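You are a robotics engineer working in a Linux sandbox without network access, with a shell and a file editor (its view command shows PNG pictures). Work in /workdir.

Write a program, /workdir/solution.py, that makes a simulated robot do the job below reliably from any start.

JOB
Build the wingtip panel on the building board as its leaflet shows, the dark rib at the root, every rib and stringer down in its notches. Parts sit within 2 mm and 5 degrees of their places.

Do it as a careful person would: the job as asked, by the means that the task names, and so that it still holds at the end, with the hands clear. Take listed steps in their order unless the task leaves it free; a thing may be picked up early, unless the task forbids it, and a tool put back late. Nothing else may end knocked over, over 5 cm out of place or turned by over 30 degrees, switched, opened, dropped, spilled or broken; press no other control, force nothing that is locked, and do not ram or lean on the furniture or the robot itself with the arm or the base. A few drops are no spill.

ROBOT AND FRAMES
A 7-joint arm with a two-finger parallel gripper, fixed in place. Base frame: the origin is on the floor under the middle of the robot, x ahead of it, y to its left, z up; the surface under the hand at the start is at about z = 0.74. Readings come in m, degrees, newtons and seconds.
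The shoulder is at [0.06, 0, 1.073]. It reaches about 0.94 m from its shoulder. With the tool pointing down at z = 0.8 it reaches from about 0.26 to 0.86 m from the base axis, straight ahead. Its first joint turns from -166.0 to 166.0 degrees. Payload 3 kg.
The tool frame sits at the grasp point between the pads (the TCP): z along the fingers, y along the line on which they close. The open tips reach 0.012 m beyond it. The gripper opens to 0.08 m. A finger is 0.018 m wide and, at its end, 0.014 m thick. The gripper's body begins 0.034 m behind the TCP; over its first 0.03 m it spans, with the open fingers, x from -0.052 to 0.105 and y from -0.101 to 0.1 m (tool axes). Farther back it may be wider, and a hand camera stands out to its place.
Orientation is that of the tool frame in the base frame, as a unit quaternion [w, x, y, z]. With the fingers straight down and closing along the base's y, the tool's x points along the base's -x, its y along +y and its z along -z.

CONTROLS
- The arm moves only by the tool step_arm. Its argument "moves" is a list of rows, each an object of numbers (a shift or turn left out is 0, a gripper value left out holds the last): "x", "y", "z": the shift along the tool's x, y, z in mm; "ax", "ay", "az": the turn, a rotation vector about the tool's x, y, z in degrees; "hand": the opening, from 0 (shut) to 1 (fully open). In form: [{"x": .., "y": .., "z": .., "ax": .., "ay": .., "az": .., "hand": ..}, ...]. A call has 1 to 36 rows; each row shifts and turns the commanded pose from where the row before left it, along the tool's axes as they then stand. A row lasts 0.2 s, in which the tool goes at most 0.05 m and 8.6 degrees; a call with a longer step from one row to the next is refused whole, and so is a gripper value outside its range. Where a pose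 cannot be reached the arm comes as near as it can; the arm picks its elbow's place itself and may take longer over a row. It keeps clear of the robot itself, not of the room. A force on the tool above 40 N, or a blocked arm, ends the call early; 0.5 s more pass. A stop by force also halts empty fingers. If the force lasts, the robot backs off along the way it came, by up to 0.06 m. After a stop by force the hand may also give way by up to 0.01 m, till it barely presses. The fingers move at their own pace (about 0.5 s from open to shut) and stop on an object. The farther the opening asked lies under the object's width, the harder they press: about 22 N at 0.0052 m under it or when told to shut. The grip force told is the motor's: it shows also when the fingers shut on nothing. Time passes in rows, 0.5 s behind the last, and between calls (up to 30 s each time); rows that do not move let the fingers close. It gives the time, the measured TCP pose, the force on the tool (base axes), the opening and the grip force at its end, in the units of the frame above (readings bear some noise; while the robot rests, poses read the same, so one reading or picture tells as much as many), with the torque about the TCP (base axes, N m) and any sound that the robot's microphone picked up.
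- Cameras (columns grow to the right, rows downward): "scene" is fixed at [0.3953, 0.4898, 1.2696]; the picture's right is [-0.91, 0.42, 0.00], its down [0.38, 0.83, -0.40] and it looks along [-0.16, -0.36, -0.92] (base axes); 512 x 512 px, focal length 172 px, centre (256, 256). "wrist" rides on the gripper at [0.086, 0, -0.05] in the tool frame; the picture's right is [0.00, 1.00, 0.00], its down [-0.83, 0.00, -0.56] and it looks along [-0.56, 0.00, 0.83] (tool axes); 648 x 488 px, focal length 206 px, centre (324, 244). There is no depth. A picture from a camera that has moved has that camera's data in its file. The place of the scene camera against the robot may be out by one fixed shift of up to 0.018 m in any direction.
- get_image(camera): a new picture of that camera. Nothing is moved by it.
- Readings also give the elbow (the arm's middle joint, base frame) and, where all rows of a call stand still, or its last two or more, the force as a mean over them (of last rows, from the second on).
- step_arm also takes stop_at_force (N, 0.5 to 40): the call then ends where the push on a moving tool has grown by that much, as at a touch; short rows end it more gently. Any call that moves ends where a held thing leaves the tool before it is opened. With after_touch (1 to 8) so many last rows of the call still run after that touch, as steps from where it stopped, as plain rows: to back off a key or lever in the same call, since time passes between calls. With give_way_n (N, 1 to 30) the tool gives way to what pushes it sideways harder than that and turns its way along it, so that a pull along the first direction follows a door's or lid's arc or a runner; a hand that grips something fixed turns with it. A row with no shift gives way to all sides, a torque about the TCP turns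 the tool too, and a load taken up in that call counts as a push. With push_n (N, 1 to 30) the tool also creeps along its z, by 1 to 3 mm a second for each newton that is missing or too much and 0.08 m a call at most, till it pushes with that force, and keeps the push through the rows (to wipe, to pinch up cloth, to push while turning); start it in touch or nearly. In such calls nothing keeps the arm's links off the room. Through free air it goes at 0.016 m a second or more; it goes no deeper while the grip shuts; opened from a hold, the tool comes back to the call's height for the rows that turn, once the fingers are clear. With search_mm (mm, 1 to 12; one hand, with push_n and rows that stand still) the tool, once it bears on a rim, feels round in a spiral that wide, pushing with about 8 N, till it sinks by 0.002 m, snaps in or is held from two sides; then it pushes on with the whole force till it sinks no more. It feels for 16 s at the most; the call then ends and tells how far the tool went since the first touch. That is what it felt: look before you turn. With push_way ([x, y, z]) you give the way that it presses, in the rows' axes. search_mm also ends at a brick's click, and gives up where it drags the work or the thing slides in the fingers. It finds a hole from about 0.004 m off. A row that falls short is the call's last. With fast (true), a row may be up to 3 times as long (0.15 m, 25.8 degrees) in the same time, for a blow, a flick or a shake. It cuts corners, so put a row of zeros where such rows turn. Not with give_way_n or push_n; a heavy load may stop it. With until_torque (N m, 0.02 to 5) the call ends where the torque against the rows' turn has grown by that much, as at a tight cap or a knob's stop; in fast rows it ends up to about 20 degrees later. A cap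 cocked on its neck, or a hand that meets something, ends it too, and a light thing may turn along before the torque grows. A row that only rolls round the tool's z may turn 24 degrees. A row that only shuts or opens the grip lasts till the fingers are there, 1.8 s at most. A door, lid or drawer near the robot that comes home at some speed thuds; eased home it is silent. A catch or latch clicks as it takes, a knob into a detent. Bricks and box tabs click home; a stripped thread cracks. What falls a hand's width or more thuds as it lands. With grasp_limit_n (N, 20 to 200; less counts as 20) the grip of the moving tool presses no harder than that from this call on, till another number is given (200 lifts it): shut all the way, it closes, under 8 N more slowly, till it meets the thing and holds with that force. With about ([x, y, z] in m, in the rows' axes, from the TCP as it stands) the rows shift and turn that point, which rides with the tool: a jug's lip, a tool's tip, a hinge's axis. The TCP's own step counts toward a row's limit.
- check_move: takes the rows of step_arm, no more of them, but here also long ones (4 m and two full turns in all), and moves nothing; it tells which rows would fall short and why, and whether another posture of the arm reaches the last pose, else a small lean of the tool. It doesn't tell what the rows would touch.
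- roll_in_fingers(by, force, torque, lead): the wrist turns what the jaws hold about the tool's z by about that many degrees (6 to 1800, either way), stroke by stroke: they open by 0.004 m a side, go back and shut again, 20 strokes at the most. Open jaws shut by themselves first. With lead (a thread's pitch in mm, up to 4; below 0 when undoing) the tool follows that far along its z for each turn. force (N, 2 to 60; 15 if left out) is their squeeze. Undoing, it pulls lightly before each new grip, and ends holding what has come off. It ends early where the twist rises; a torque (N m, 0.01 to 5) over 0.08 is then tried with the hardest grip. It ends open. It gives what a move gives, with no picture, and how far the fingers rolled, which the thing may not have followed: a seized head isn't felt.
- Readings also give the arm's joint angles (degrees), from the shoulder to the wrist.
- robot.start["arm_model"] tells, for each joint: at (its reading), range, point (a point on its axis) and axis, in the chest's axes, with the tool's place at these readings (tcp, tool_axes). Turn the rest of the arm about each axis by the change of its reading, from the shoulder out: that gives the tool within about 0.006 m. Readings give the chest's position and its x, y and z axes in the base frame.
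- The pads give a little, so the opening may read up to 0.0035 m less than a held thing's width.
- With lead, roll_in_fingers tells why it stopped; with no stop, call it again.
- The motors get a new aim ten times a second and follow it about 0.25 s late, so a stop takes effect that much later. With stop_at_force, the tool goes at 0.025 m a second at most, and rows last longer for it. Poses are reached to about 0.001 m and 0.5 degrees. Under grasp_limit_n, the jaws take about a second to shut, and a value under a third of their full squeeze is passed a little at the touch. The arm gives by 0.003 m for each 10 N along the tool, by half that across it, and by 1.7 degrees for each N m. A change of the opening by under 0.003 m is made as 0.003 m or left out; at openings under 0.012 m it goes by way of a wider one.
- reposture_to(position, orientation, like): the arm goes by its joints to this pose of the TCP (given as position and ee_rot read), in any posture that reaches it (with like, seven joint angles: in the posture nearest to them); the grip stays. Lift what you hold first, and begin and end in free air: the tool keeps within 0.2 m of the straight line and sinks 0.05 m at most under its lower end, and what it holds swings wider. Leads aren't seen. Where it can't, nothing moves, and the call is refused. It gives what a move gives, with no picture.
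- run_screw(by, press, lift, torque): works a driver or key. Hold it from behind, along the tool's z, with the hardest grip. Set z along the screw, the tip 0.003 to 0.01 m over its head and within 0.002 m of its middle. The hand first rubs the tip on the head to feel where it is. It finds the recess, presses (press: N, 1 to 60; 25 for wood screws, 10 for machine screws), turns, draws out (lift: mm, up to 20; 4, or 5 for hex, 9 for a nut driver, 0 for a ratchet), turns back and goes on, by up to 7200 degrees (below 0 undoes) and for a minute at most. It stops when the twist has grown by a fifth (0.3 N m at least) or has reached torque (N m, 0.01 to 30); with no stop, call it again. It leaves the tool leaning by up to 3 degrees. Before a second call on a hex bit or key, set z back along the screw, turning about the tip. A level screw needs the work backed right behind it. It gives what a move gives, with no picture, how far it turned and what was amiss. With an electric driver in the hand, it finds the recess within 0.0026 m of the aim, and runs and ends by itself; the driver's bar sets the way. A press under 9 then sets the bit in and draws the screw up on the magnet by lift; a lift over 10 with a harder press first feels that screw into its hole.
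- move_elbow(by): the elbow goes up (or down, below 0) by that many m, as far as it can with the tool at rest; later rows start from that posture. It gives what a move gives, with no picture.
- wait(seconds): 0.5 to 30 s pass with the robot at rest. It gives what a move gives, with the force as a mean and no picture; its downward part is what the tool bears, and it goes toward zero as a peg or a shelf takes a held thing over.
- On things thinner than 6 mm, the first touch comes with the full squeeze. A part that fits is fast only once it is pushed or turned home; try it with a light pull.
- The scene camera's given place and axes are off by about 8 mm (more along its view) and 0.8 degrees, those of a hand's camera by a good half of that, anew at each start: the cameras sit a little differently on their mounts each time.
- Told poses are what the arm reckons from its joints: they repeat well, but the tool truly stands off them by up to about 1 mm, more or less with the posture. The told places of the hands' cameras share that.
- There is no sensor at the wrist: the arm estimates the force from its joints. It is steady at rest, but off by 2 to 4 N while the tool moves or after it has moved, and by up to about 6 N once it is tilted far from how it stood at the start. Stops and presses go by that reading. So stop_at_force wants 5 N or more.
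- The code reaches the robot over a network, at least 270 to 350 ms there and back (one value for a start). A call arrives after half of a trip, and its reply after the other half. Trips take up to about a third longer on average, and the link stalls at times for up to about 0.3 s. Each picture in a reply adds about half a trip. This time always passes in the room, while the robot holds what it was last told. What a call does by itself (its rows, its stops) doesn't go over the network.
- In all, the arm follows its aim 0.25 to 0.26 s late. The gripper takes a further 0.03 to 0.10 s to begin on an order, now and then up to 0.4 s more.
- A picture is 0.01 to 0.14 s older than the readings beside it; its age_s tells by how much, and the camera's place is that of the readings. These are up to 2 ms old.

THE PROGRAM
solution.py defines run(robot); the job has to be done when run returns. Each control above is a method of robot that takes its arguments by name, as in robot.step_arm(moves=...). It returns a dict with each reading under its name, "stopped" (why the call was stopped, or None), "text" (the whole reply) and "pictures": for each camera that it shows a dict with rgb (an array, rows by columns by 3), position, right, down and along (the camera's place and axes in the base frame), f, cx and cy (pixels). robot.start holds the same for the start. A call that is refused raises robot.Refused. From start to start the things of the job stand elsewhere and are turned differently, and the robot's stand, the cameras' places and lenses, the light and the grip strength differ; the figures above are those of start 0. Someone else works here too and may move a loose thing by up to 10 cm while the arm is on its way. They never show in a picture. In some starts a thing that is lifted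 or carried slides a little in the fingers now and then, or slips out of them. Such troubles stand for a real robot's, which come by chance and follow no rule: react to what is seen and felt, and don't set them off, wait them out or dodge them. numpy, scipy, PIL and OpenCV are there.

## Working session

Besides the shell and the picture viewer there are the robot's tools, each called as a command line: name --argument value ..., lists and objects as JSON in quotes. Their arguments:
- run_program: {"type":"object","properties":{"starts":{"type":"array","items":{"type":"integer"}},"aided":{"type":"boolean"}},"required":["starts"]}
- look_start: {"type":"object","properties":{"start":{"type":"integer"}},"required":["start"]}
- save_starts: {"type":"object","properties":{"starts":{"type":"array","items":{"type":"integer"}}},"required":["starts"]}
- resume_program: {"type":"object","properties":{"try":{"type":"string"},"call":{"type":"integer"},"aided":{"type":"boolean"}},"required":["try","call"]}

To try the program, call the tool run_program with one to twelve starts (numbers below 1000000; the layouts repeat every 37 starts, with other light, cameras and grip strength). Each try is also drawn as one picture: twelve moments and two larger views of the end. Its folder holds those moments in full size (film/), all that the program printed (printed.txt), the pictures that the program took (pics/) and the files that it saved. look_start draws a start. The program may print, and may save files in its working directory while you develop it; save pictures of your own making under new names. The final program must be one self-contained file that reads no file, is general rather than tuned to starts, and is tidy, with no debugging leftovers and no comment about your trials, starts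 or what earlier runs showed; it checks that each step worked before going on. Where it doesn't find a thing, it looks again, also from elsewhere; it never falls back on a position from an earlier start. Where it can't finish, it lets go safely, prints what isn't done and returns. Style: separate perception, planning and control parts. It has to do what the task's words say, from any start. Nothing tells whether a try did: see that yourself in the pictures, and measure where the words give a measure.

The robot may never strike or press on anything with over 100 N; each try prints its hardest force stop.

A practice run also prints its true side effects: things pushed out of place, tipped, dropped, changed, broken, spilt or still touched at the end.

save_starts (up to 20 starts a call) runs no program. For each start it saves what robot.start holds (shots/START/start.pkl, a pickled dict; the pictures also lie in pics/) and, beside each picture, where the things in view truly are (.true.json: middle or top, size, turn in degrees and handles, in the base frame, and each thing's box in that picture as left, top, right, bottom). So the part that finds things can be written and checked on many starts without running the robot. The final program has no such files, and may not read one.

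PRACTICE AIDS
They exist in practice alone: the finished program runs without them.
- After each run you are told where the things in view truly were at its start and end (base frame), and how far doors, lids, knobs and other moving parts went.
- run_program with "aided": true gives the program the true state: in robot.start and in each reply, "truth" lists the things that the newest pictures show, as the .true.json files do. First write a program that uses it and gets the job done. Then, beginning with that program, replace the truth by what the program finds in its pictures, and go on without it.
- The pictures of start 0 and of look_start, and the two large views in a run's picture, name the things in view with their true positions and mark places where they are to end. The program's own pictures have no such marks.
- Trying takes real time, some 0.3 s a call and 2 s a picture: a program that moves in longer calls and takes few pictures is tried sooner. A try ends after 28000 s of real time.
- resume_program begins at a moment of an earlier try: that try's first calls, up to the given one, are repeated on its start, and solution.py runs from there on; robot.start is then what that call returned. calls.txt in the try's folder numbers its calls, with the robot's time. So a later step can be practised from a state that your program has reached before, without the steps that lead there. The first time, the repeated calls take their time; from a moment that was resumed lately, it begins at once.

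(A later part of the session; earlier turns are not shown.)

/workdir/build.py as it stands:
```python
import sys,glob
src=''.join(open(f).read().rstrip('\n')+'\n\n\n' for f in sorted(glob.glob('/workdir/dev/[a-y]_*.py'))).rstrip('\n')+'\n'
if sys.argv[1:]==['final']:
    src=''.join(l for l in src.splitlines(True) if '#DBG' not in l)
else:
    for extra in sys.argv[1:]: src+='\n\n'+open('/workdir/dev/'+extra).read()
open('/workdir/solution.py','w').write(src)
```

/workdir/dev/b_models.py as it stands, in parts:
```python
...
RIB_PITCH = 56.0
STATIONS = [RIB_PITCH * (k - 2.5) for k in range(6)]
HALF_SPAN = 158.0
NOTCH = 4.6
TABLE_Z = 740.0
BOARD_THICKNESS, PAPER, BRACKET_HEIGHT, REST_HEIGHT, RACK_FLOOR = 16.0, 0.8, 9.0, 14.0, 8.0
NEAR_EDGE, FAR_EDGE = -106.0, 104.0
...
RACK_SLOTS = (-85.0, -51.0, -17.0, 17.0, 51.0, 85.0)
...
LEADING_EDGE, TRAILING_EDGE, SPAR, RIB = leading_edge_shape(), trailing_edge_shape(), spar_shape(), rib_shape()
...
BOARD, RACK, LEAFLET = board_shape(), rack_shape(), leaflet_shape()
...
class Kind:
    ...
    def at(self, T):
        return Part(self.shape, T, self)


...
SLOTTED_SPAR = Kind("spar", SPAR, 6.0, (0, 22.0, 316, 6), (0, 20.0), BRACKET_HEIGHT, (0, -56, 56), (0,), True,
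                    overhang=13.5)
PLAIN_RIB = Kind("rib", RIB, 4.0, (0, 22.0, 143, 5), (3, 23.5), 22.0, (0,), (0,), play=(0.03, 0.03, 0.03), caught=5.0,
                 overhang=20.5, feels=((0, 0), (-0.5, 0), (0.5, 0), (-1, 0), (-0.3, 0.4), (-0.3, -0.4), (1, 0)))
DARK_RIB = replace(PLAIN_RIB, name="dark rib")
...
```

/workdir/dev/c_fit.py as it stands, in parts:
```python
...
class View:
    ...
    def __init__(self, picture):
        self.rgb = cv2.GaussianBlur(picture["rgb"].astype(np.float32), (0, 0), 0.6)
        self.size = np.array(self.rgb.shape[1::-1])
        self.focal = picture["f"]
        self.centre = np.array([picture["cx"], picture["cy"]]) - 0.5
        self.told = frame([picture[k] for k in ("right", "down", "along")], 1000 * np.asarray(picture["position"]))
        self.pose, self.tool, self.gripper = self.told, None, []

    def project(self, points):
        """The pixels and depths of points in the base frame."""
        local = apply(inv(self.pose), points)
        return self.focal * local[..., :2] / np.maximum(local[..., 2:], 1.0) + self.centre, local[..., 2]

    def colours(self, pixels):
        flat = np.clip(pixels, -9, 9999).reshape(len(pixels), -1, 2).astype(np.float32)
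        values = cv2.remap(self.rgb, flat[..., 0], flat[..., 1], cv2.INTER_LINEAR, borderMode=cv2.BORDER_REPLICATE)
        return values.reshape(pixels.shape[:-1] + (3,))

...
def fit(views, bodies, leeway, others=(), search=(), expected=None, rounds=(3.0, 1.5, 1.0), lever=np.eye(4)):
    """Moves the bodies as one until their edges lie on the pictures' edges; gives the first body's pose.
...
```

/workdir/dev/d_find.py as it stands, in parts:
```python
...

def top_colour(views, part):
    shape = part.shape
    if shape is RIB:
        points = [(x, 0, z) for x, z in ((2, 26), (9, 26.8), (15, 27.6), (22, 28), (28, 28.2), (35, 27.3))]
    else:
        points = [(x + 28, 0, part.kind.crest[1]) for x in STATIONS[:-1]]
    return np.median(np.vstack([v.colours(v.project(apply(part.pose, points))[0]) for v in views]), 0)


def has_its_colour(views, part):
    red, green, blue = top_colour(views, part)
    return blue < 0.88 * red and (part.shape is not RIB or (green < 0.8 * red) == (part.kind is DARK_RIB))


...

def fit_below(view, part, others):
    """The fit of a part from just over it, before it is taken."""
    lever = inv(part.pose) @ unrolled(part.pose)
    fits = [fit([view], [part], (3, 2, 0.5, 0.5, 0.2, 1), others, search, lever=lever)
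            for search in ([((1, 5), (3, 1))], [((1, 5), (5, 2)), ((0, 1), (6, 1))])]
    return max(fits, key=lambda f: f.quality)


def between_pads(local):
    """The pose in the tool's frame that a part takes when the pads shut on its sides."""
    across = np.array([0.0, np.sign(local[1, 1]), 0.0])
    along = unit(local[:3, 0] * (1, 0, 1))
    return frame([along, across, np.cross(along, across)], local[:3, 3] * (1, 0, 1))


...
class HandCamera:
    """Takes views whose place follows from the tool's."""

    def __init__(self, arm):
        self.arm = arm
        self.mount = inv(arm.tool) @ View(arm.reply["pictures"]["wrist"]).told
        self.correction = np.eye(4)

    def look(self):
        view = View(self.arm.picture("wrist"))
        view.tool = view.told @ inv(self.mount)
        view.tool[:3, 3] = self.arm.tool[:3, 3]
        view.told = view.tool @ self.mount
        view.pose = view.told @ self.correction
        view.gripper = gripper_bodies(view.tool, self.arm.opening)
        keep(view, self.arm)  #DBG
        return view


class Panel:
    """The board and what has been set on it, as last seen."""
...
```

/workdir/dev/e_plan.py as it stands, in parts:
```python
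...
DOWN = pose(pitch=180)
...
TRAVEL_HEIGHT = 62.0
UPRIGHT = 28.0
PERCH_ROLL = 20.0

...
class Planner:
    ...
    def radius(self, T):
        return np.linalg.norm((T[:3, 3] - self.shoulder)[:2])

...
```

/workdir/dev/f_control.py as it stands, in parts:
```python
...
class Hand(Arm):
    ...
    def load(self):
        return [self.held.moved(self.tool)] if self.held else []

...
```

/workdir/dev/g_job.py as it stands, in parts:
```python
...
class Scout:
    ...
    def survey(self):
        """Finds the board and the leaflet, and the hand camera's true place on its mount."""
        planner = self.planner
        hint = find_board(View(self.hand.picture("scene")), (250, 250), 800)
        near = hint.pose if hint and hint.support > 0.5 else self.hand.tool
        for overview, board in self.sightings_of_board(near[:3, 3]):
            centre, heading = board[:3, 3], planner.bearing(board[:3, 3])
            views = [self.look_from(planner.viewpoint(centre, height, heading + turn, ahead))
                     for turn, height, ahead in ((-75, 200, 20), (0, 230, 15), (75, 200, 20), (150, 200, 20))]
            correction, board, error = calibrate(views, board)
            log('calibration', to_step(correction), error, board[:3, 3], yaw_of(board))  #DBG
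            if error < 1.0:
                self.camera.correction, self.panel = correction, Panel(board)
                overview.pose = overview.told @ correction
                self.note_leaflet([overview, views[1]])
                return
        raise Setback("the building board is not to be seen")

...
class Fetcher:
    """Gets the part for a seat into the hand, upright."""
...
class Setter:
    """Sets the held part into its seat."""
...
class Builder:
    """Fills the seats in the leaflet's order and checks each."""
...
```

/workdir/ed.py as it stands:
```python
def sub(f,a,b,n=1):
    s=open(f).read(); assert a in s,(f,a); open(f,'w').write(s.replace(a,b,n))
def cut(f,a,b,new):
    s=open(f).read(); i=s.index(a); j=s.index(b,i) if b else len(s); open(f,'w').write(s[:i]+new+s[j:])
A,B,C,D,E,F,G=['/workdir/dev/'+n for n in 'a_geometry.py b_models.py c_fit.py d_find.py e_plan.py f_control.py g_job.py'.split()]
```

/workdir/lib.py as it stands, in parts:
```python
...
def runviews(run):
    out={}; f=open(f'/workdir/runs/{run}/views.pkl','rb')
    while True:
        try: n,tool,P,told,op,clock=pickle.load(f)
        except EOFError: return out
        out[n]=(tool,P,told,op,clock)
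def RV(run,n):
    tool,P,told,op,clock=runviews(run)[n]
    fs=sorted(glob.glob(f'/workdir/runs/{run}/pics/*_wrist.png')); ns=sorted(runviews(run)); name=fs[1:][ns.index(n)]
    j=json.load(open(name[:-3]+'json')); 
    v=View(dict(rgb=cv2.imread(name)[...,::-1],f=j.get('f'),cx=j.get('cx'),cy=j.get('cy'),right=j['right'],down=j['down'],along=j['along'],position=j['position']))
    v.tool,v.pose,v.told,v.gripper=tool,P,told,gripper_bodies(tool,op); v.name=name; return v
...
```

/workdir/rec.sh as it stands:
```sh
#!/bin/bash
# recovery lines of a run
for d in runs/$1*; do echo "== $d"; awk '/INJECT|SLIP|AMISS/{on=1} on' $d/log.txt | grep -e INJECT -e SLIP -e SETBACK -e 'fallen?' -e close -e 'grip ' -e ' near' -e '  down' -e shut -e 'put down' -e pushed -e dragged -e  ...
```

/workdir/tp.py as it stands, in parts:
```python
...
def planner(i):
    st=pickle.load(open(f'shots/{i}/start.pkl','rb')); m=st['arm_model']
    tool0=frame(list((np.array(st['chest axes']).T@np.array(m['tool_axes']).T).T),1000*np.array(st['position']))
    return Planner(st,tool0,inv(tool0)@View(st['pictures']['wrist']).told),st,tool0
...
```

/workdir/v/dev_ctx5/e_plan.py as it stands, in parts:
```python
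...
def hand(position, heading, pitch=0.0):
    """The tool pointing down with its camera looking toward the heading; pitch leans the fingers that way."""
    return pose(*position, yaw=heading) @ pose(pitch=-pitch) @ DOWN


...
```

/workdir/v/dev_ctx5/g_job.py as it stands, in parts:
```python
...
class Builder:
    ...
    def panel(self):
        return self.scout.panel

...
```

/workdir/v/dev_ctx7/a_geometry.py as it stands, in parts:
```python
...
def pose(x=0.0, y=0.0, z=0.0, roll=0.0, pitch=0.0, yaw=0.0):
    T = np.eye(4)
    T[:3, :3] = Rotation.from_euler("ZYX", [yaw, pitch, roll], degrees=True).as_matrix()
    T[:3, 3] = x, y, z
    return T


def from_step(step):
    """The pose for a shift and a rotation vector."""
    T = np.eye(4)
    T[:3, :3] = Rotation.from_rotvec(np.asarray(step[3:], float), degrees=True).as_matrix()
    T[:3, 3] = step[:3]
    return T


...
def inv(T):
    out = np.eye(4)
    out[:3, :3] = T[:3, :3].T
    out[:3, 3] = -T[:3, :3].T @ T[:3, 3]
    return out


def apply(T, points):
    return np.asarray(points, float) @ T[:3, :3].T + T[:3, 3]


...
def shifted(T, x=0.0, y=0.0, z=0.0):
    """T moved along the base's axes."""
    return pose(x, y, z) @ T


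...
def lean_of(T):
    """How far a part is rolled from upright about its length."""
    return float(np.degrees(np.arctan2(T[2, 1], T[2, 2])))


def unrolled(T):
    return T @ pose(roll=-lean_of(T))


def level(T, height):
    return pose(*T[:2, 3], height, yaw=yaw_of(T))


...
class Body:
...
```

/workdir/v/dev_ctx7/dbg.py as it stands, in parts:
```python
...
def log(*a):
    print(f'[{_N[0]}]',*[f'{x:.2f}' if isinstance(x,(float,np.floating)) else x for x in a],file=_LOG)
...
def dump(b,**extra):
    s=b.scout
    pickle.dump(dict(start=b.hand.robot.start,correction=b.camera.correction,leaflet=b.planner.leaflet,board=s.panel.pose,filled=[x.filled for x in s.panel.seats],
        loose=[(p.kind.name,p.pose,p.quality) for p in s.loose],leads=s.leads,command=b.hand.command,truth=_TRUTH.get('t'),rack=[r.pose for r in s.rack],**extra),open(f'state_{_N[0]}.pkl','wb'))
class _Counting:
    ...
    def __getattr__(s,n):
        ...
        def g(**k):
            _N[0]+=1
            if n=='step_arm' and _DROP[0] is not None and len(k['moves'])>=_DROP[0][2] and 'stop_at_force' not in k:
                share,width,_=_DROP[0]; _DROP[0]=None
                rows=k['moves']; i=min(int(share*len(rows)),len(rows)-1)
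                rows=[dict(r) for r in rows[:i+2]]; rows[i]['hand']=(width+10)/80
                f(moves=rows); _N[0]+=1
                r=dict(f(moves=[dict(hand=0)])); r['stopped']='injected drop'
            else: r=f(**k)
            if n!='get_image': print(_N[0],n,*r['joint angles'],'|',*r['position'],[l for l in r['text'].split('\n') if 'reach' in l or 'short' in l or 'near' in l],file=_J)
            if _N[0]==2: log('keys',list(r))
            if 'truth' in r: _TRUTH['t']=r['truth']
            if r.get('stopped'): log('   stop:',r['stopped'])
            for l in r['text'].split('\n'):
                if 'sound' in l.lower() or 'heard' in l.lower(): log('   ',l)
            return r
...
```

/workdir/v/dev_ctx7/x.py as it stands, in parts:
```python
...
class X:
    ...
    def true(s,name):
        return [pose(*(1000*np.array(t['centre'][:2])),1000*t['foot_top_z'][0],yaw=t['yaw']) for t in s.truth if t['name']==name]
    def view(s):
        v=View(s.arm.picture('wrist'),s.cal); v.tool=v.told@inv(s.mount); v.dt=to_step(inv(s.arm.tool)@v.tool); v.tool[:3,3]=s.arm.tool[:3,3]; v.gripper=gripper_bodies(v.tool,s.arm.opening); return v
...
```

```bash
cd /workdir && python3 sm.py 040 | cut -c1-200; ./rec.sh 040_start64 110 16; grep -A14 -m1 "===== spar" runs/040_start68/log.txt | sed 's/  */ /g' | cut -c1-120 | head -40;  grep -B3 -A8 "no longer" runs/040_start69/log.txt | sed 's/  */ /g' | cut -c1-120
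```

```text
040_start60 t1 l1 s1 d2 r2 r2 r2 r2 r1 s2 s2 | max [0.5 0.8 0.8 1.7 0.3 0.1] sup 0.83 fol 0.62 | j3 -31..40 
040_start61 t1 l1 s1 d1 r2 r2 r1 r1 r2 s2 s2 | max [0.5 0.6 0.5 2.1 0.3 0.2] sup 0.80 fol 0.68 | j3 -17..46 [204]slidr(-0,-4,1) [232]slidr(-0,-4,1) [262]slidr(-0,-2,1) 
040_start62 t1 l1 s1 d1 r2 r2 r1 r1 r2 s2 s2 | max [0.5 0.9 0.4 1.5 0.3 0.2] sup 0.82 fol 0.65 | j3 -13..43 [260]slidr(-1,-1,2) 
040_start63 t1 l1 s1 d1 r1 r1 r2 r2 r2 s2 s2 | max [0.7 0.6 0.6 1.4 0.2 0.2] sup 0.84 fol 0.61 | j3 -18..40 
040_start64 t1 l1 s1 d1 r2 r2 r1 r1 r2 s2 s0 s2 | max [0.9 0.6 0.7 1.8 0.3 0.3] sup 0.82 fol 0.71 | j3 -28..35 [230]astray3 [288]the stringer has slipped out of the fingers 
040_start65 t1 l1 s1 d1 r1 r1 r1 r2 r2 s2 s2 | max [0.9 0.8 0.4 1.6 0.2 0.2] sup 0.82 fol 0.69 | j3 -12..42 [90]slids(-0,-3,0) [152]slidr(-0,-2,1) 
040_start66 t1 l1 s1 d1 r2 r2 r2 r1 r2 s2 s2 | max [0.7 0.9 0.6 1.5 0.2 0.2] sup 0.87 fol 0.64 | j3 -15..43 [261]slidr(-1,-3,2) 
040_start67 t1 l1 s1 d2 r2 r2 r1 r2 r2 s2 s2 | max [0.9 0.5 0.8 1.4 0.4 0.2] sup 0.84 fol 0.69 | j3 -40..51 [53]slidl(1,-5,-2) 
040_start68 t1 l1 s0 s0 s1 d2 r2 r1 r2 r1 r1 s2 s2 | max [0.9 0.5 0.6 1.4 0.3 0.2] sup 0.82 fol 0.65 | j3 -38..39 [77]the spar is no longer where it was seen [83]the spar is no longer where it was see
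040_start69 t1 l1 s1 d1 r2 r2 r1 r2 r2 s0 s2 s2 | max [0.9 0.5 0.4 1.8 0.2 0.2] sup 0.81 fol 0.62 | j3 -38..51 [212]slidr(-0,-3,1) [295]the stringer is no longer where it was seen 
040_start70 t1 l1 s1 d1 r2 r1 r2 r2 r2 s2 s2 | max [0.6 0.5 0.7 1.9 0.4 0.2] sup 0.85 fol 0.66 | j3 -27..42 [52]slidl(0,-3,-1) 
040_start71 t1 l1 s1 d2 r1 r2 r1 r2 r2 s2 s2 | max [0.5 0.5 0.5 1.8 0.3 0.2] sup 0.84 fol 0.64 | j3 -29..45 
== runs/040_start64
[288] SLIP at [480.5 296.6 814.4] [260.74 13.16 58.21]
[288] ===== stringer at x 0, y 44 mm
[292] fallen? 30 stringer [518.29 306.72 754.55] 70.99 0.27 0.85
[296] close [518.19 306.93 755.44] 70.97 -1.67 2.77 0.89 0.62
[296] grip 1.61 [-63. 0. 13. 0. -0. 0.] [ 0. 0. 0. 0. 0. 180.] 19.35 1.08
[298] near [-0.38 0.71 -0. 0.1 -0. 0.06] 0.96 0.75 187.75
[300] down [ 0.37 -0.49 0.02 0.12 0.04 -0.08] [ 0.1 1.5 -1.5]
[301] shut 4.80 6.00 [ 0.2 1.6 -1.6]
[303] HOLD [ 0.02 0.41 0. 0.01 -0. 0.26] 0.92 0.75 4.80
[313] sits (0, 0) [ 0.16 -0.26 0.24 -0.07 -0.18 -0.1 ]
[68] ===== spar at x 0, y 19 mm
[75] scan [825.74 157.94 754. ]
[75] found spar [834.87 158.73 740.76] 34.66 [12.73 -0.03] 0.74
[75] found stringer [791.98 239.61 754.49] 50.56 [ 0.05 -0.11] 0.79
[75] found stringer [766.36 260.66 754.01] 50.60 [0.09 0. ] 0.79
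[75] grip 0.40 [-56. 0. 20. 0. -0. 0.] [ 0. 0. 0. 0. 0. 180.] 28.69 29.82
[77] near [ 0.13 0.33 0.1 -0.09 0.02 -0.05] 0.50 0.58 294.43
[77] SETBACK the spar is no longer where it was seen
[77] ===== spar at x 0, y 19 mm
[81] scan [836.24 156.73 754. ]
[81] found spar [839.21 152.1 740.94] 34.66 [-8.71 0.02] 0.69
[81] found stringer [765.78 259.92 754.69] 50.56 [ 0.11 -0.13] 0.82
[81] found stringer [791.56 239.48 754.46] 50.59 [ 0.09 -0.05] 0.78
[81] grip 0.40 [-56. 0. 20. 0. -0. 0.] [ 0. 0. 0. 0. 0. 180.] 25.66 37.13
[83] near [ 0.24 0.28 -0.14 0.12 0.02 0.03] 0.61 0.67 284.02
[293] ===== stringer at x 0, y -21 mm
[293] grip 0.03 [-63. 0. 13. 0. -0. 0.] [ 0. 0. 0. 0. 0. 180.] 19.01 6.89
[295] near [ 1.25 0.88 0.46 0.25 -0. 0.04] 0.94 0.00 266.00
[295] SETBACK the stringer is no longer where it was seen
[295] ===== stringer at x 0, y -21 mm
[300] scan [649.09 228.53 754. ]
[300] found stringer [670.89 204.28 755.65] 45.23 [ 0.05 -0.18] 0.78
[300] found stringer [647.51 227.31 755.41] 45.17 [-0.06 -0.14] 0.78
[300] grip 0.03 [-63. 0. 13. 0. -0. 0.] [ 0. 0. 0. 0. 0. 180.] 19.01 6.36
[302] near [-0.63 0.88 0.11 0.07 -0.02 -0.01] 0.96 0.74 267.00
[304] down [-0.83 -0.42 0.24 0.19 0.04 0.04] [-0.2 -0.4 0. ]
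[305] shut 4.70 6.00 [-0.2 -0.4 0.2]
```

```bash
cd /workdir && python3 - <<'EOF'
import glob,re
def nums(s): return [float(x) for x in re.findall(r'-?\d+\.?\d*(?:e-?\d+)?',s)]
for f in sorted(glob.glob('runs/03[0-9]_*/log.txt')+glob.glob('runs/04*/log.txt')+glob.glob('runs/029*/log.txt')):
    last=None;cur=None
    for l in open(f):
        if '=====' in l: cur=l.split()[2]
        if 'found spar' in l: last=nums(l.split('spar')[1])
        if ' near ' in l and cur=='spar' and last:
            x=nums(l.split('near')[1])
            if abs(last[4])>3 or x[6]<0.85 or x[7]<0.6: print(f.split('/')[1],l.split()[0],'z',last[2],'roll',last[4],'q',last[6],'near',x[1:4],x[6:8])
            last=None
EOF
python3 - <<'EOF'
import glob,re,numpy as np
def nums(s): return [float(x) for x in re.findall(r'-?\d+\.?\d*(?:e-?\d+)?',s)]
R={}
for f in sorted(glob.glob('/workdir/runs/031_*/log.txt')+glob.glob('/workdir/runs/039*/log.txt')+glob.glob('/workdir/runs/04*/log.txt')):
    if '031_start40' in f: continue
    for l in open(f):
        if '=====' in l: cur=l.split()[2]
        if ' near ' in l and l[0]=='[': R.setdefault(cur,[]).append(nums(l.split('near')[1]))
for k,v in R.items():
    v=np.array(v); print(k,len(v),'sup',np.percentile(v[:,6],[0,5,50]).round(2),'len',np.percentile(v[:,7],[0,5,20,50]).round(2),'|dx|',np.percentile(abs(v[:,0]),[50,95,100]).round(1))
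EOF
```

```text
029_start28 [75] z 741.84 roll 0.68 q 0.69 near [0.25, 0.04, 0.29] [0.87, 0.27]
029_start28 [81] z 742.02 roll 0.07 q 0.65 near [0.66, -0.01, 0.59] [0.89, 0.36]
029_start31 [83] z 741.92 roll -4.61 q 0.81 near [-0.16, -0.64, 0.74] [0.91, 0.87]
031_start39 [71] z 749.29 roll 8.92 q 0.83 near [0.36, -0.31, 0.51] [0.92, 0.86]
036_start2 [124] z 749.34 roll 8.53 q 0.89 near [-1.22, -0.01, 0.35] [0.93, 0.89]
040_start68 [77] z 740.76 roll 12.73 q 0.74 near [0.33, 0.1, -0.09] [0.5, 0.58]
040_start68 [83] z 740.94 roll -8.71 q 0.69 near [0.28, -0.14, 0.12] [0.61, 0.67]
trailing 35 sup [0.87 0.93 0.96] len [0.5  0.76 0.86 0.91] |dx| [0.2 0.7 4. ]
leading 35 sup [0.93 0.95 0.96] len [0.7  0.81 0.87 0.91] |dx| [0.3 0.9 1. ]
spar 37 sup [0.5  0.84 0.95] len [0.58 0.72 0.82 0.88] |dx| [0.4 1.7 2.6]
dark 35 sup [0.83 0.85 0.91] len [0.39 0.48 0.54 0.58] |dx| [0.3 0.6 0.9]
rib 176 sup [0.81 0.88 0.94] len [0.41 0.53 0.59 0.68] |dx| [0.3 1.1 1.8]
stringer 75 sup [0.88 0.93 0.96] len [0.   0.51 0.6  0.75] |dx| [0.5 1.4 1.9]
```

```bash
cd /workdir && cat > /tmp/e.py <<'EOF'
from ed import *
cut(D,'def fit_below(view, part, others):','def between_pads','''def fit_below(view, part, others):
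    """The fit of a part from just over it, before it is taken.  One that seemed to lean may stand upright after all."""
    lean, top = lean_of(part.pose), pose(z=part.shape.high[2])
    guesses = [part] + [part.at(part.pose @ top @ pose(roll=-lean) @ inv(top))] * (2 < abs(lean) < UPRIGHT)
    fits = [fit([view], [guess], (3, 2, 0.5, 0.5, 0.2, 1), others, search, lever=inv(guess.pose) @ unrolled(guess.pose))
            for guess in guesses for search in ([((1, 5), (3, 1))], [((1, 5), (5, 2)), ((0, 1), (6, 1))])]
    return max(fits, key=lambda f: f.quality)


''')
sub(E,'UPRIGHT = 28.0\n','')
sub(B,'NOTCH = 4.6\n','NOTCH = 4.6\nUPRIGHT = 28.0\n')
EOF
PYTHONPATH=. python3 /tmp/e.py; cat > /tmp/t.py <<'EOF'
from lib import *
for run,n,T in (('040_start68',76,pose(834.87,158.73,740.76,yaw=34.66)@pose(roll=12.73)),('040_start68',82,pose(839.21,152.1,740.94,yaw=34.66)@pose(roll=-8.71))):
    v=RV(run,n); s=fit_below(v,SLOTTED_SPAR.at(T),[]); print(s.pose[:3,3],lean_of(s.pose),s.support,s.lengthwise)
EOF
PYTHONPATH=. python3 /tmp/t.py; grep -A10 "^\[83\] SETBACK" runs/040_start68/log.txt | grep -e 'found spar' -e near
```

```text
[87]   found spar [837.43 154.55 740.8 ] 34.62 [ 0.19 -0.04] 0.80
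[89]   near [ 0.48  0.4  -0.4  -0.02 -0.02  0.03] 0.96 0.91 237.35Traceback (most recent call last):
  File "/tmp/t.py", line 1, in <module>
    from lib import *
  File "/workdir/lib.py", line 4, in <module>
    exec(compile(src,'/workdir/v/_all.py','exec'))
    ~~~~^^^^^^^^^^^^^^^^^^^^^^^^^^^^^^^^^^^^^^^^^^
  File "/workdir/v/_all.py", line 14, in <module>
    import cv2
ModuleNotFoundError: No module named 'cv2'
```

```bash
cd /workdir && cp /tmp/t.py t25.py && python3 t25.py
```

```text
[837.48 155.34 740.39] 0.07469788657015747 0.9328910392081777 0.8953408266636821
[837.49 155.13 740.5 ] 0.16555662338947372 0.9551298031641452 0.8679686082441771
```

```bash
cd /workdir && ls shots | wc -l; python3 - <<'EOF'
import glob,re,json,numpy as np
def nums(s): return [float(x) for x in re.findall(r'-?\d+\.?\d*(?:e-?\d+)?',s)]
def truth(k):
    T=[]
    for f in glob.glob(f'/workdir/shots/{k}/**/*.true.json',recursive=True):
        j=json.load(open(f)); T+= j if isinstance(j,list) else j.get('things',[])
    return T
t=truth(3); print(t[0] if t else None)
for f in sorted(glob.glob('runs/03[01]_*/log.txt')+glob.glob('runs/039*/log.txt')+glob.glob('runs/04*/log.txt')+glob.glob('runs/02[79]*/log.txt')):
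    k=int(f.split('start')[1].split('/')[0]); T=truth(k%37); out=[]
    for l in open(f):
        m=re.search(r'found (trailing|leading|spar|stringer)[a-z ]*(\[.*)',l)
        if m:
            x=nums(m.group(2)); c=[np.hypot(1000*q['middle'][0]-x[0],1000*q['middle'][1]-x[1]) for q in T if m.group(1) in q['name'] and 'middle' in q]
            if c and min(c)>10 and x[-1]>0.7: out.append((l.split()[0],m.group(1),int(min(c)),x[-1]))
    if out and k!=40: print(f.split('/')[1],out[:4])
EOF
```

```text
37
{'name': 'building board', 'centre': [0.433, 0.484, 0.752], 'size': [0.36, 0.21, 0.025], 'yaw': -44.0, 'tilt': 0, 'foot_top_z': [0.74, 0.765], 'box': [256, 172, 440, 324]}
```

```bash
cd /workdir && python3 - <<'EOF'
import glob,re,json,numpy as np
def nums(s): return [float(x) for x in re.findall(r'-?\d+\.?\d*(?:e-?\d+)?',s)]
def truth(k):
    T=[]
    for f in glob.glob(f'/workdir/shots/{k}/**/*.true.json',recursive=True):
        j=json.load(open(f)); T+= j if isinstance(j,list) else j.get('things',[])
    return T
n=0
for f in sorted(glob.glob('runs/03[01]_*/log.txt')+glob.glob('runs/039*/log.txt')+glob.glob('runs/04*/log.txt')+glob.glob('runs/02[79]*/log.txt')):
    k=int(f.split('start')[1].split('/')[0]); T=truth(k%37); out=[]
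    for l in open(f):
        m=re.search(r'(?:found (trailing|leading|spar|stringer)[a-z ]*|\] (rack) )(\[.*)',l)
        if m:
            x=nums(m.group(3)); key=m.group(1) or 'holder'
            c=[np.hypot(1000*q['centre'][0]-x[0],1000*q['centre'][1]-x[1]) for q in T if key in q['name']]
            n+=bool(c)
            if c and min(c)>10 and (key=='holder' or x[-1]>0.7): out.append((l.split()[0],key,int(min(c)),x[-1]))
    if out and k!=40: print(f.split('/')[1],out[:4])
print(n)
EOF
```

```text
027_start22 [('[35]', 'trailing', 312, 0.91), ('[75]', 'trailing', 312, 0.89)]
027_start31 [('[50]', 'trailing', 328, 0.93), ('[74]', 'trailing', 328, 0.83)]
031_start42 [('[21]', 'stringer', 45, 0.73)]
443
```

```bash
cd /workdir && cat > t26.py <<'EOF'
from lib import *
import re
def nums(s): return [float(x) for x in re.findall(r'-?\d+\.?\d*(?:e-?\d+)?',s)]
R={}
for f in sorted(glob.glob('runs/031_*/log.txt')+glob.glob('runs/039*/log.txt')+glob.glob('runs/04*/log.txt')):
    run=f.split('/')[1]
    if run=='031_start40': continue
    for l in open(f):
        if '=====' in l: cur=l.split()[2]
        if '] grip ' in l: hold=from_step(np.array(nums(l.split('grip')[1])[1:7]))@inv(DOWN)
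        if ' near ' in l and l[0]=='[' and cur in('dark','rib'):
            n=int(l[1:l.find(']')])-1; v=RV(run,n); kind=DARK_RIB if cur=='dark' else PLAIN_RIB
            part=kind.at(shifted(v.tool,z=-45)@inv(hold)); s=fit_below(v,part,[]); p=part.at(s.pose)
            r,g,b=top_colour([v],p); other=fit_below(v,(PLAIN_RIB if cur=='dark' else DARK_RIB).at(part.pose),[])
            R.setdefault(cur,[]).append((g/r,b/r,s.quality,other.quality,has_its_colour([v],p)))
for k,v in R.items(): print(k,len(v),np.percentile(np.array(v,float),[0,3,50,97,100],axis=0).T.round(2))
EOF
time python3 t26.py
```

```text
dark 35 [[0.66 0.7  0.74 0.81 0.82]
 [0.46 0.49 0.63 0.72 0.73]
 [0.66 0.67 0.74 0.82 0.83]
 [0.64 0.66 0.74 0.81 0.82]
 [0.   0.   1.   1.   1.  ]]
rib 176 [[0.83 0.84 0.89 0.94 0.98]
 [0.6  0.63 0.69 0.77 0.8 ]
 [0.61 0.67 0.81 0.9  0.92]
 [0.63 0.67 0.81 0.89 0.92]
 [1.   1.   1.   1.   1.  ]]
real	0m33.858s
user	0m34.834s
sys	0m1.617s
```

```bash
cd /workdir && python3 - <<'EOF'
import glob,re,numpy as np
def nums(s): return [float(x) for x in re.findall(r'-?\d+\.?\d*(?:e-?\d+)?',s)]
rows=[]
for f in sorted(glob.glob('runs/03[01]_*/log.txt')+glob.glob('runs/039*/log.txt')+glob.glob('runs/04*/log.txt')):
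    c=[nums(l[l.rfind('['):]) for l in open(f) if ' slot ' in l][:6]
    if len(c)<6: continue
    c=np.array(c); g=c[:,1]/c[:,0]; o=np.argsort(g); L=c.sum(1)
    rows.append((g[o[0]],g[o[1]],g[o[1]]-g[o[0]],L[o[0]]/np.delete(L,o[0]).min(),(c[:,2]/c[:,0]).max(),c[:,0].max()))
rows=np.array(rows); np.set_printoptions(suppress=True,precision=3); print(len(rows)); print(np.percentile(rows,[0,5,50,95,100],axis=0))
EOF
```

```text
40
[[  0.681   0.739   0.004   0.462   0.706 146.44 ]
 [  0.701   0.764   0.033   0.657   0.747 165.811]
 [  0.737   0.829   0.089   0.916   0.937 198.895]
 [  0.798   0.914   0.163   1.13    1.449 225.684]
 [  0.825   0.935   0.201   1.215   1.589 234.62 ]]
```

```bash
cd /workdir && cat > t27.py <<'EOF'
from lib import *
import lib,re
def nums(s): return [float(x) for x in re.findall(r'-?\d+\.?\d*(?:e-?\d+)?',s)]
out=[]
for f in sorted(glob.glob('runs/03[01]_*/log.txt')+glob.glob('runs/039*/log.txt')+glob.glob('runs/04*/log.txt')):
    run=f.split('/')[1]
    l=next((l for l in open(f) if '] rack [' in l),None)
    if not l or run=='031_start40': continue
    n=int(l[1:l.find(']')]); x=nums(l.split('rack')[1]); ns=[k for k in sorted(runviews(run)) if k<n][-2:]
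    views=[RV(run,k) for k in ns]; rack=Body(RACK,pose(*x[:3],yaw=x[3])); cs=[]
    for y in RACK_SLOTS:
        slot=level(rack.pose@pose(y=y),TABLE_Z+RACK_FLOOR); fs=[]
        for kind,turn in itertools.product((PLAIN_RIB,DARK_RIB),(0,180)):
            s=fit(views,[kind.at(slot@pose(yaw=turn))],(3,2,0.3,1,0.2,1),[rack],[((0,1),(5,3))],rounds=(2.0,1.0))
            fs.append((s.quality,*top_colour(views,kind.at(s.pose))))
        cs.append(fs)
    out.append((run,np.array(cs)))
pickle.dump(out,open('v/ribcol.pkl','wb'))
rows=[]
for run,cs in out:
    c=np.array([fs[fs[:,0].argmax()] for fs in cs]); g=c[:,2]/c[:,1]; o=np.argsort(g); L=c[:,1:].sum(1)
    rows.append((g[o[0]],g[o[1]],g[o[1]]-g[o[0]],g[o[-1]]-g[o[1]],L[o[0]]/np.delete(L,o[0]).min(),(c[:,3]/c[:,1]).max(),c[:,0].min()))
np.set_printoptions(precision=3); print(len(rows)); print(np.percentile(rows,[0,5,50,95,100],axis=0))
EOF
time python3 t27.py
```

```text
39
[[0.657 0.843 0.158 0.005 0.429 0.675 0.546]
 [0.664 0.855 0.17  0.008 0.434 0.688 0.699]
 [0.702 0.897 0.196 0.018 0.472 0.744 0.757]
 [0.748 0.931 0.214 0.024 0.557 0.8   0.802]
 [0.76  0.969 0.222 0.026 0.566 0.83  0.815]]
real	0m22.619s
user	0m22.205s
sys	0m0.283s
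```

```bash
cd /workdir && cat > t28.py <<'EOF'
from lib import *
import re
def nums(s): return [float(x) for x in re.findall(r'-?\d+\.?\d*(?:e-?\d+)?',s)]
rows=[]
for run,cs in pickle.load(open('v/ribcol.pkl','rb')):
    l=next(l for l in open(f'runs/{run}/log.txt') if 'calibration' in l); n=int(l[1:l.find(']')]); x=nums(l.split('calibration')[1])
    board=pose(*x[7:10],yaw=x[10]); views=[RV(run,k) for k in sorted(runviews(run)) if k<n][-4:]
    pts=apply(board,[(x,y,1) for x in (-112,-56,0,56,112) for y in (-40,-20,45)])
    w=np.median(np.vstack([v.colours(v.project(pts)[0]) for v in views]),0)
    c=np.array([fs[fs[:,0].argmax()] for fs in cs])[:,1:]; o=np.argsort(c[:,1]/c[:,0]); d,p=c[o[0]],c[o[1]]; dn,pn=d/w,p/w
    rows.append((w.max(),w[1]/w[0],w[2]/w[0],d[1]/d[0],p[1]/p[0],p[2]/p[0],dn[1]/dn[0],pn[1]/pn[0],pn[2]/pn[0]))
np.set_printoptions(precision=3); print(np.percentile(rows,[0,5,50,95,100],axis=0)); print(np.std(rows,0))
EOF
python3 t28.py
```

```text
[[139.93    0.959   0.968   0.657   0.843   0.645   0.654   0.858   0.635]
 [144.241   0.983   0.987   0.664   0.855   0.662   0.661   0.86    0.644]
 [171.254   1.034   1.069   0.702   0.897   0.707   0.676   0.866   0.663]
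 [197.33    1.07    1.148   0.748   0.931   0.772   0.709   0.879   0.68 ]
 [202.639   1.121   1.204   0.76    0.969   0.806   0.716   0.883   0.698]]
[15.285  0.03   0.052  0.026  0.024  0.037  0.014  0.006  0.012]
```

```bash
cd /workdir && cat > /tmp/e.py <<'EOF'
from ed import *
sub(C,'''        self.pose, self.tool, self.gripper = self.told, None, []
''','''        self.pose, self.tool, self.gripper, self.white = self.told, None, [], np.ones(3)
''')
sub(D,'''def top_colour(views, part):
    shape = part.shape
    if shape is RIB:
''','''def colour_at(views, points):
    return np.median(np.vstack([v.colours(v.project(points)[0]) / v.white for v in views]), 0)


def paper_colour(views, board):
    return colour_at(views, apply(board, [(x + RIB_PITCH / 2, y, PAPER) for x in STATIONS[:-1] for y in (-40, -20, 45)]))


def top_colour(views, part):
    if part.shape is RIB:
''')
sub(D,'''[(x + 28, 0, part.kind.crest[1]) for x in STATIONS[:-1]]
    return np.median(np.vstack([v.colours(v.project(apply(part.pose, points))[0]) for v in views]), 0)''','''[(x + RIB_PITCH / 2, 0, part.kind.crest[1]) for x in STATIONS[:-1]]
    return colour_at(views, apply(part.pose, points))''')
sub(D,'blue < 0.88 * red and (part.shape is not RIB or (green < 0.8 * red)','blue < 0.83 * red and (part.shape is not RIB or (green < 0.79 * red)')
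sub(D,'''    """Takes views whose place follows from the tool's."""''','''    """Takes views whose place follows from the tool's.  white: the colour in which it shows white paper."""''')
sub(D,'''        self.correction = np.eye(4)
''','''        self.correction, self.white = np.eye(4), np.ones(3)
''')
sub(D,'''        view.pose = view.told @ self.correction
''','''        view.pose, view.white = view.told @ self.correction, self.white
''')
sub(G,'''                self.camera.correction, self.panel = correction, Panel(board)
''','''                self.camera.correction, self.camera.white = correction, paper_colour(views, board)
                self.panel = Panel(board)
''')
sub(G,'''"""Finds the board and the leaflet, and the hand camera's true place on its mount."""''','''"""Finds the board and the leaflet, the hand camera's true place on its mount, and its colour cast."""''')
EOF
PYTHONPATH=. python3 /tmp/e.py; python3 build.py final; python3 chk.py v
cat > dev/e10.py <<'EOF'
_PLAN={}; _CUR=[None]
_work,_approach,_take,_next=Builder.work_on,Setter.approach,Fetcher.take,Builder.next_seat
def _shift(about):
    a=_RNG[0].uniform(0,2*np.pi); r=_RNG[0].uniform(15,100); t=_RNG[0].uniform(-15,15)
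    log('INJECT move',r,t); return pose(r*np.cos(a),r*np.sin(a))@pose(*about,yaw=t)@pose(*-about)
def _w(self,seat):
    _CUR[0]=self.scout.panel.seats.index(seat); _B[0]=self; _work(self,seat)
def _a(self,seat):
    if _PLAN.get(_CUR[0])=='board':
        del _PLAN[_CUR[0]]
        for _ in range(30):
            T=_shift(self.panel.pose[:3,3])@self.panel.pose
            if self.hand.planner.radius(T)<self.hand.planner.radius(self.panel.pose)+10: break
        self.panel.pose=T
    return _approach(self,seat)
def _t(self,part,grip):
    if _PLAN.get(_CUR[0])=='part':
        del _PLAN[_CUR[0]]
        for _ in range(30):
            M=_shift(part.pose[:3,3])
            if self.planner.radius(M@part.pose)<self.planner.radius(part.pose)+10: break
        for p in ([q for q in self.scout.loose if q.shape is RIB]+self.scout.rack if part.shape is RIB else [part]): p.pose=M@p.pose
    return _take(self,part,grip)
def _n(self):
    s=_next(self)
    return s if s and self.scout.panel.seats.index(s)<=_PLAN['last'] and s.tries<7 else None
Builder.work_on,Setter.approach,Fetcher.take,Builder.next_seat=_w,_a,_t,_n
_run0=run; _RNG=[None]
def run(robot):
    _RNG[0]=rng=np.random.default_rng(int(abs(robot.start['position'][1])*1e5)+1)
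    _PLAN.update({k:str(rng.choice(['board','part'])) for k in (0,1,2,3,4)}); _PLAN.update({9:'part',10:'board','last':10}); log('PLAN',_PLAN); _run0(robot)
EOF
python3 build.py e10.py dbg.py
```

```text
never loaded ['_']
undefined []
2090 lines; long 1
121 return colour_at(views, apply(board, [(x + RIB_PITCH / 2, y, PAPER) fo
```

run_program --starts '[1,2,4,14,22,25]'

```text
start 1: the program ran to its end; ended at 1034 s after 365 calls; force stops 1, the hardest at 40 N; side effects: none; picture: runs/041_start1/film.png
truly, at the start (base frame, m): building board middle [0.363, 0.396, 0.752], turned -39.0 degrees; leading edge strip middle [0.536, 0.181, 0.763], turned 56.0 degrees; trailing edge strip middle [0.573, 0.156, 0.759], turned 56.0 degrees; slotted spar middle [0.743, 0.109, 0.751], turned -138.0 degrees; dark root rib middle [0.124, 0.639, 0.763], turned -76.0 degrees; wing rib middle [0.108, 0.705, 0.763], turned -76.0 degrees; wing rib middle [0.1, 0.738, 0.763], turned -76.0 degrees; wing rib middle [0.116, 0.672, 0.763], turned -76.0 degrees; wing rib middle [0.132, 0.606, 0.763], turned -76.0 degrees; wing rib middle [0.14, 0.573, 0.763], turned -76.0 degrees; square stringer middle [0.607, 0.134, 0.757], turned 56.0 degrees; square stringer middle [0.634, 0.116, 0.757], turned 56.0 degrees; leaflet middle [0.553, 0.594, 0.873], turned -45.0 degrees; rib holder middle [0.12, 0.655, 0.747], turned -76.0 degrees
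truly, at the end (base frame, m): building board middle [0.363, 0.396, 0.752], turned -39.0 degrees; leading edge strip middle [0.409, 0.454, 0.765], turned -39.0 degrees; trailing edge strip middle [0.316, 0.339, 0.761], turned -39.0 degrees; slotted spar middle [0.315, 0.267, 0.743], turned -40.0 degrees; dark root rib middle [0.124, 0.639, 0.763], turned -76.0 degrees; wing rib middle [0.108, 0.705, 0.763], turned -76.0 degrees; wing rib middle [0.1, 0.738, 0.763], turned -76.0 degrees; wing rib middle [0.116, 0.672, 0.763], turned -76.0 degrees; wing rib middle [0.132, 0.606, 0.763], turned -76.0 degrees; wing rib middle [0.14, 0.573, 0.763], turned -76.0 degrees; square stringer middle [0.607, 0.134, 0.757], turned 56.0 degrees; square stringer middle [0.634, 0.116, 0.757], turned 56.0 degrees; strip rest middle [0.598, 0.14, 0.751], turned 56.0 degrees; leaflet middle [0.553, 0.594, 0.873], turned -45.0 degrees
the trailing edge is no longer where it was seen
the leading edge is no longer where it was seen
the spar has slipped out of the fingers
the fallen spar is not to be had
the fallen spar is not to be had
the fingers did not close on the spar
the fingers did not close on the spar
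the fingers did not close on the spar
the fingers did not close on the spar
not done: spar at x 0, y 19 mm, dark rib at x -140, y 0 mm, rib at x -84, y 0 mm, rib at x -28, y 0 mm, rib at x 28, y 0 mm, rib at x 84, y 0 mm, rib at x 140, y 0 mm, stringer at x 0, y -21 mm, stringer at x 0, y 44 mm

start 2: the program ran to its end; ended at 649 s after 400 calls; force stops 0; side effects: none; picture: runs/041_start2/film.png
truly, at the start (base frame, m): building board middle [0.468, 0.435, 0.752], turned -47.0 degrees; leading edge strip middle [0.585, 0.227, 0.763], turned 46.0 degrees; trailing edge strip middle [0.649, 0.217, 0.759], turned 41.0 degrees; slotted spar middle [0.744, 0.089, 0.759], turned 23.0 degrees; dark root rib middle [0.252, 0.709, 0.763], turned -13.0 degrees; wing rib middle [0.186, 0.724, 0.763], turned -13.0 degrees; wing rib middle [0.153, 0.732, 0.763], turned -13.0 degrees; wing rib middle [0.219, 0.717, 0.763], turned -13.0 degrees; wing rib middle [0.285, 0.701, 0.763], turned -13.0 degrees; wing rib middle [0.318, 0.693, 0.763], turned -13.0 degrees; square stringer middle [0.676, 0.187, 0.757], turned 41.0 degrees; square stringer middle [0.698, 0.162, 0.757], turned 41.0 degrees; rib holder middle [0.236, 0.713, 0.747], turned -13.0 degrees
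truly, at the end (base frame, m): building board middle [0.468, 0.435, 0.752], turned -47.0 degrees; leading edge strip middle [0.521, 0.486, 0.765], turned -47.0 degrees; trailing edge strip middle [0.413, 0.385, 0.761], turned -47.0 degrees; slotted spar middle [0.482, 0.449, 0.767], turned 133.0 degrees; dark root rib middle [0.372, 0.539, 0.771], turned -47.0 degrees; wing rib middle [0.487, 0.416, 0.771], turned -47.0 degrees; wing rib middle [0.449, 0.457, 0.771], turned -47.0 degrees; wing rib middle [0.564, 0.334, 0.771], turned -47.0 degrees; wing rib middle [0.525, 0.375, 0.771], turned -47.0 degrees; wing rib middle [0.411, 0.498, 0.771], turned -47.0 degrees; square stringer middle [0.453, 0.422, 0.775], turned 133.0 degrees; square stringer middle [0.5, 0.466, 0.781], turned 133.0 degrees; strip rest middle [0.669, 0.194, 0.751], turned 41.0 degrees; leaflet middle [0.646, 0.599, 0.873], turned -46.0 degrees
the trailing edge is no longer where it was seen
the board is no longer where it was seen
the spar is no longer where it was seen
the board is no longer where it was seen
the board is no longer where it was seen
the stringer is no longer where it was seen
the board is no longer where it was seen
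the panel is built

start 4: the program ran to its end; ended at 645 s after 394 calls; force stops 0; side effects: none; picture: runs/041_start4/film.png
truly, at the start (base frame, m): building board middle [0.437, 0.407, 0.752], turned 139.0 degrees; leading edge strip middle [0.616, 0.235, 0.763], turned 55.0 degrees; trailing edge strip middle [0.653, 0.21, 0.759], turned 55.0 degrees; slotted spar middle [0.777, 0.105, 0.751], turned -137.0 degrees; dark root rib middle [0.182, 0.635, 0.763], turned -70.0 degrees; wing rib middle [0.159, 0.699, 0.763], turned -70.0 degrees; wing rib middle [0.148, 0.731, 0.763], turned -70.0 degrees; wing rib middle [0.17, 0.667, 0.763], turned -70.0 degrees; wing rib middle [0.193, 0.603, 0.763], turned -70.0 degrees; wing rib middle [0.205, 0.571, 0.763], turned -70.0 degrees; square stringer middle [0.686, 0.187, 0.757], turned 55.0 degrees; square stringer middle [0.713, 0.168, 0.757], turned 55.0 degrees; strip rest middle [0.678, 0.192, 0.751], turned 55.0 degrees
truly, at the end (base frame, m): building board middle [0.437, 0.407, 0.752], turned 139.0 degrees; leading edge strip middle [0.389, 0.351, 0.765], turned 139.0 degrees; trailing edge strip middle [0.486, 0.463, 0.761], turned 139.0 degrees; slotted spar middle [0.424, 0.392, 0.767], turned -41.0 degrees; dark root rib middle [0.543, 0.316, 0.771], turned 139.0 degrees; wing rib middle [0.331, 0.498, 0.771], turned 139.0 degrees; wing rib middle [0.501, 0.352, 0.771], turned 139.0 degrees; wing rib middle [0.416, 0.425, 0.771], turned 139.0 degrees; wing rib middle [0.373, 0.462, 0.771], turned 139.0 degrees; wing rib middle [0.458, 0.389, 0.771], turned 139.0 degrees; square stringer middle [0.409, 0.374, 0.781], turned 139.0 degrees; square stringer middle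 [0.451, 0.423, 0.775], turned 139.0 degrees; rib holder middle [0.176, 0.651, 0.747], turned -70.0 degrees; leaflet middle [0.573, 0.662, 0.873], turned -45.0 degrees
the trailing edge is no longer where it was seen
the leading edge is no longer where it was seen
the board is no longer where it was seen
the dark rib is no longer where it was seen
the rib is no longer where it was seen
the stringer is no longer where it was seen
the board is no longer where it was seen
the panel is built

start 14: the program ran to its end; ended at 731 s after 433 calls; force stops 0; side effects: none; picture: runs/041_start14/film.png
truly, at the start (base frame, m): building board middle [0.471, 0.413, 0.752], turned -136.0 degrees; leading edge strip middle [0.594, 0.308, 0.763], turned 48.0 degrees; trailing edge strip middle [0.627, 0.277, 0.759], turned 48.0 degrees; slotted spar middle [0.708, 0.205, 0.765], turned 48.0 degrees; dark root rib middle [0.207, 0.656, 0.763], turned -57.0 degrees; wing rib middle [0.17, 0.713, 0.763], turned -57.0 degrees; wing rib middle [0.151, 0.742, 0.763], turned -57.0 degrees; wing rib middle [0.188, 0.685, 0.763], turned -57.0 degrees; wing rib middle [0.226, 0.628, 0.763], turned -57.0 degrees; wing rib middle [0.244, 0.599, 0.763], turned -57.0 degrees; square stringer middle [0.657, 0.251, 0.757], turned 48.0 degrees; square stringer middle [0.682, 0.228, 0.757], turned 48.0 degrees; rib holder middle [0.198, 0.67, 0.747], turned -57.0 degrees
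truly, at the end (base frame, m): building board middle [0.471, 0.413, 0.752], turned -136.0 degrees; leading edge strip middle [0.522, 0.36, 0.765], turned -136.0 degrees; trailing edge strip middle [0.42, 0.467, 0.761], turned -136.0 degrees; slotted spar middle [0.485, 0.399, 0.767], turned 44.0 degrees; dark root rib middle [0.573, 0.509, 0.771], turned -136.0 degrees; wing rib middle [0.532, 0.471, 0.771], turned -136.0 degrees; wing rib middle [0.411, 0.355, 0.771], turned -136.0 degrees; wing rib middle [0.451, 0.394, 0.771], turned -136.0 degrees; wing rib middle [0.492, 0.432, 0.771], turned -136.0 degrees; square stringer middle [0.457, 0.428, 0.775], turned 44.0 degrees; square stringer middle [0.502, 0.382, 0.781], turned 44.0 degrees; rib holder middle [0.198, 0.67, 0.747], turned -57.0 degrees; leaflet middle [0.645, 0.665, 0.873], turned -45.0 degrees; strip rest middle [0.65, 0.257, 0.751], turned 48.0 degrees
the board is no longer where it was seen
the leading edge is no longer where it was seen
the spar is no longer where it was seen
the board is no longer where it was seen
the board is no longer where it was seen
the stringer is no longer where it was seen
the board is no longer where it was seen
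the panel is built

start 22: the program ran to its end; ended at 652 s after 411 calls; force stops 0; side effects: none; picture: runs/041_start22/film.png
truly, at the start (base frame, m): building board middle [0.699, 0.09, 0.752], turned -93.0 degrees; leading edge strip middle [0.722, -0.159, 0.763], turned 0.0 degrees; trailing edge strip middle [0.722, -0.204, 0.759], turned 0.0 degrees; slotted spar middle [0.725, -0.362, 0.751], turned 179.0 degrees; dark root rib middle [0.691, 0.39, 0.763], turned -82.0 degrees; wing rib middle [0.681, 0.458, 0.763], turned -82.0 degrees; wing rib middle [0.676, 0.491, 0.763], turned -82.0 degrees; wing rib middle [0.686, 0.424, 0.763], turned -82.0 degrees; wing rib middle [0.696, 0.357, 0.763], turned -82.0 degrees; wing rib middle [0.701, 0.323, 0.763], turned -82.0 degrees; square stringer middle [0.722, -0.244, 0.757], turned 0.0 degrees; square stringer middle [0.723, -0.277, 0.757], turned 0.0 degrees; rib holder middle [0.689, 0.407, 0.747], turned -82.0 degrees
truly, at the end (base frame, m): building board middle [0.699, 0.09, 0.752], turned -93.0 degrees; leading edge strip middle [0.773, 0.086, 0.765], turned -93.0 degrees; trailing edge strip middle [0.625, 0.094, 0.761], turned -93.0 degrees; slotted spar middle [0.719, 0.089, 0.767], turned -93.0 degrees; dark root rib middle [0.707, 0.23, 0.771], turned -93.0 degrees; wing rib middle [0.697, 0.006, 0.771], turned -93.0 degrees; wing rib middle [0.694, -0.05, 0.771], turned -93.0 degrees; wing rib middle [0.699, 0.062, 0.771], turned -93.0 degrees; wing rib middle [0.702, 0.118, 0.771], turned -93.0 degrees; wing rib middle [0.705, 0.174, 0.771], turned -93.0 degrees; square stringer middle [0.68, 0.092, 0.775], turned 87.0 degrees; square stringer middle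 [0.744, 0.088, 0.781], turned 87.0 degrees; strip rest middle [0.722, -0.234, 0.751], turned 0.0 degrees; leaflet middle [0.961, 0.113, 0.873], turned -89.0 degrees
the board is no longer where it was seen
the leading edge is no longer where it was seen
the board is no longer where it was seen
the dark rib is no longer where it was seen
the rib is no longer where it was seen
the stringer is no longer where it was seen
the board is no longer where it was seen
the panel is built

start 25: the program ran to its end; ended at 670 s after 385 calls; force stops 1, the hardest at 40 N; side effects: none; picture: runs/041_start25/film.png
truly, at the start (base frame, m): building board middle [0.788, 0.083, 0.752], turned -85.0 degrees; leading edge strip middle [0.753, -0.148, 0.763], turned 1.0 degrees; trailing edge strip middle [0.754, -0.193, 0.759], turned 1.0 degrees; slotted spar middle [0.755, -0.301, 0.765], turned 1.0 degrees; dark root rib middle [0.711, 0.416, 0.763], turned -77.0 degrees; wing rib middle [0.696, 0.482, 0.763], turned -77.0 degrees; wing rib middle [0.689, 0.515, 0.763], turned -77.0 degrees; wing rib middle [0.703, 0.449, 0.763], turned -77.0 degrees; wing rib middle [0.718, 0.383, 0.763], turned -77.0 degrees; wing rib middle [0.726, 0.349, 0.763], turned -77.0 degrees; square stringer middle [0.754, -0.233, 0.757], turned 1.0 degrees; square stringer middle [0.755, -0.266, 0.757], turned 1.0 degrees
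truly, at the end (base frame, m): building board middle [0.788, 0.083, 0.752], turned -85.0 degrees; leading edge strip middle [0.862, 0.089, 0.765], turned -85.0 degrees; trailing edge strip middle [0.714, 0.077, 0.761], turned -85.0 degrees; slotted spar middle [0.809, 0.085, 0.767], turned 95.0 degrees; dark root rib middle [0.779, 0.223, 0.771], turned -86.0 degrees; wing rib middle [0.792, 0.056, 0.771], turned -86.0 degrees; wing rib middle [0.797, 0.0, 0.771], turned -86.0 degrees; wing rib middle [0.801, -0.056, 0.771], turned -85.0 degrees; wing rib middle [0.788, 0.111, 0.771], turned -85.0 degrees; wing rib middle [0.783, 0.167, 0.771], turned -85.0 degrees; square stringer middle [0.834, 0.086, 0.781], turned 95.0 degrees; square stringer middle [0.769, 0.082, 0.775], turned 95.0 degrees; strip rest middle [0.754, -0.223, 0.751], turned 1.0 degrees; leaflet middle [1.033, 0.049, 0.873], turned -92.0 degrees
the board is no longer where it was seen
the board is no longer where it was seen
the board is no longer where it was seen
the dark rib is no longer where it was seen
the board is no longer where it was seen
the stringer is no longer where it was seen
the board is no longer where it was seen
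the panel is built
```

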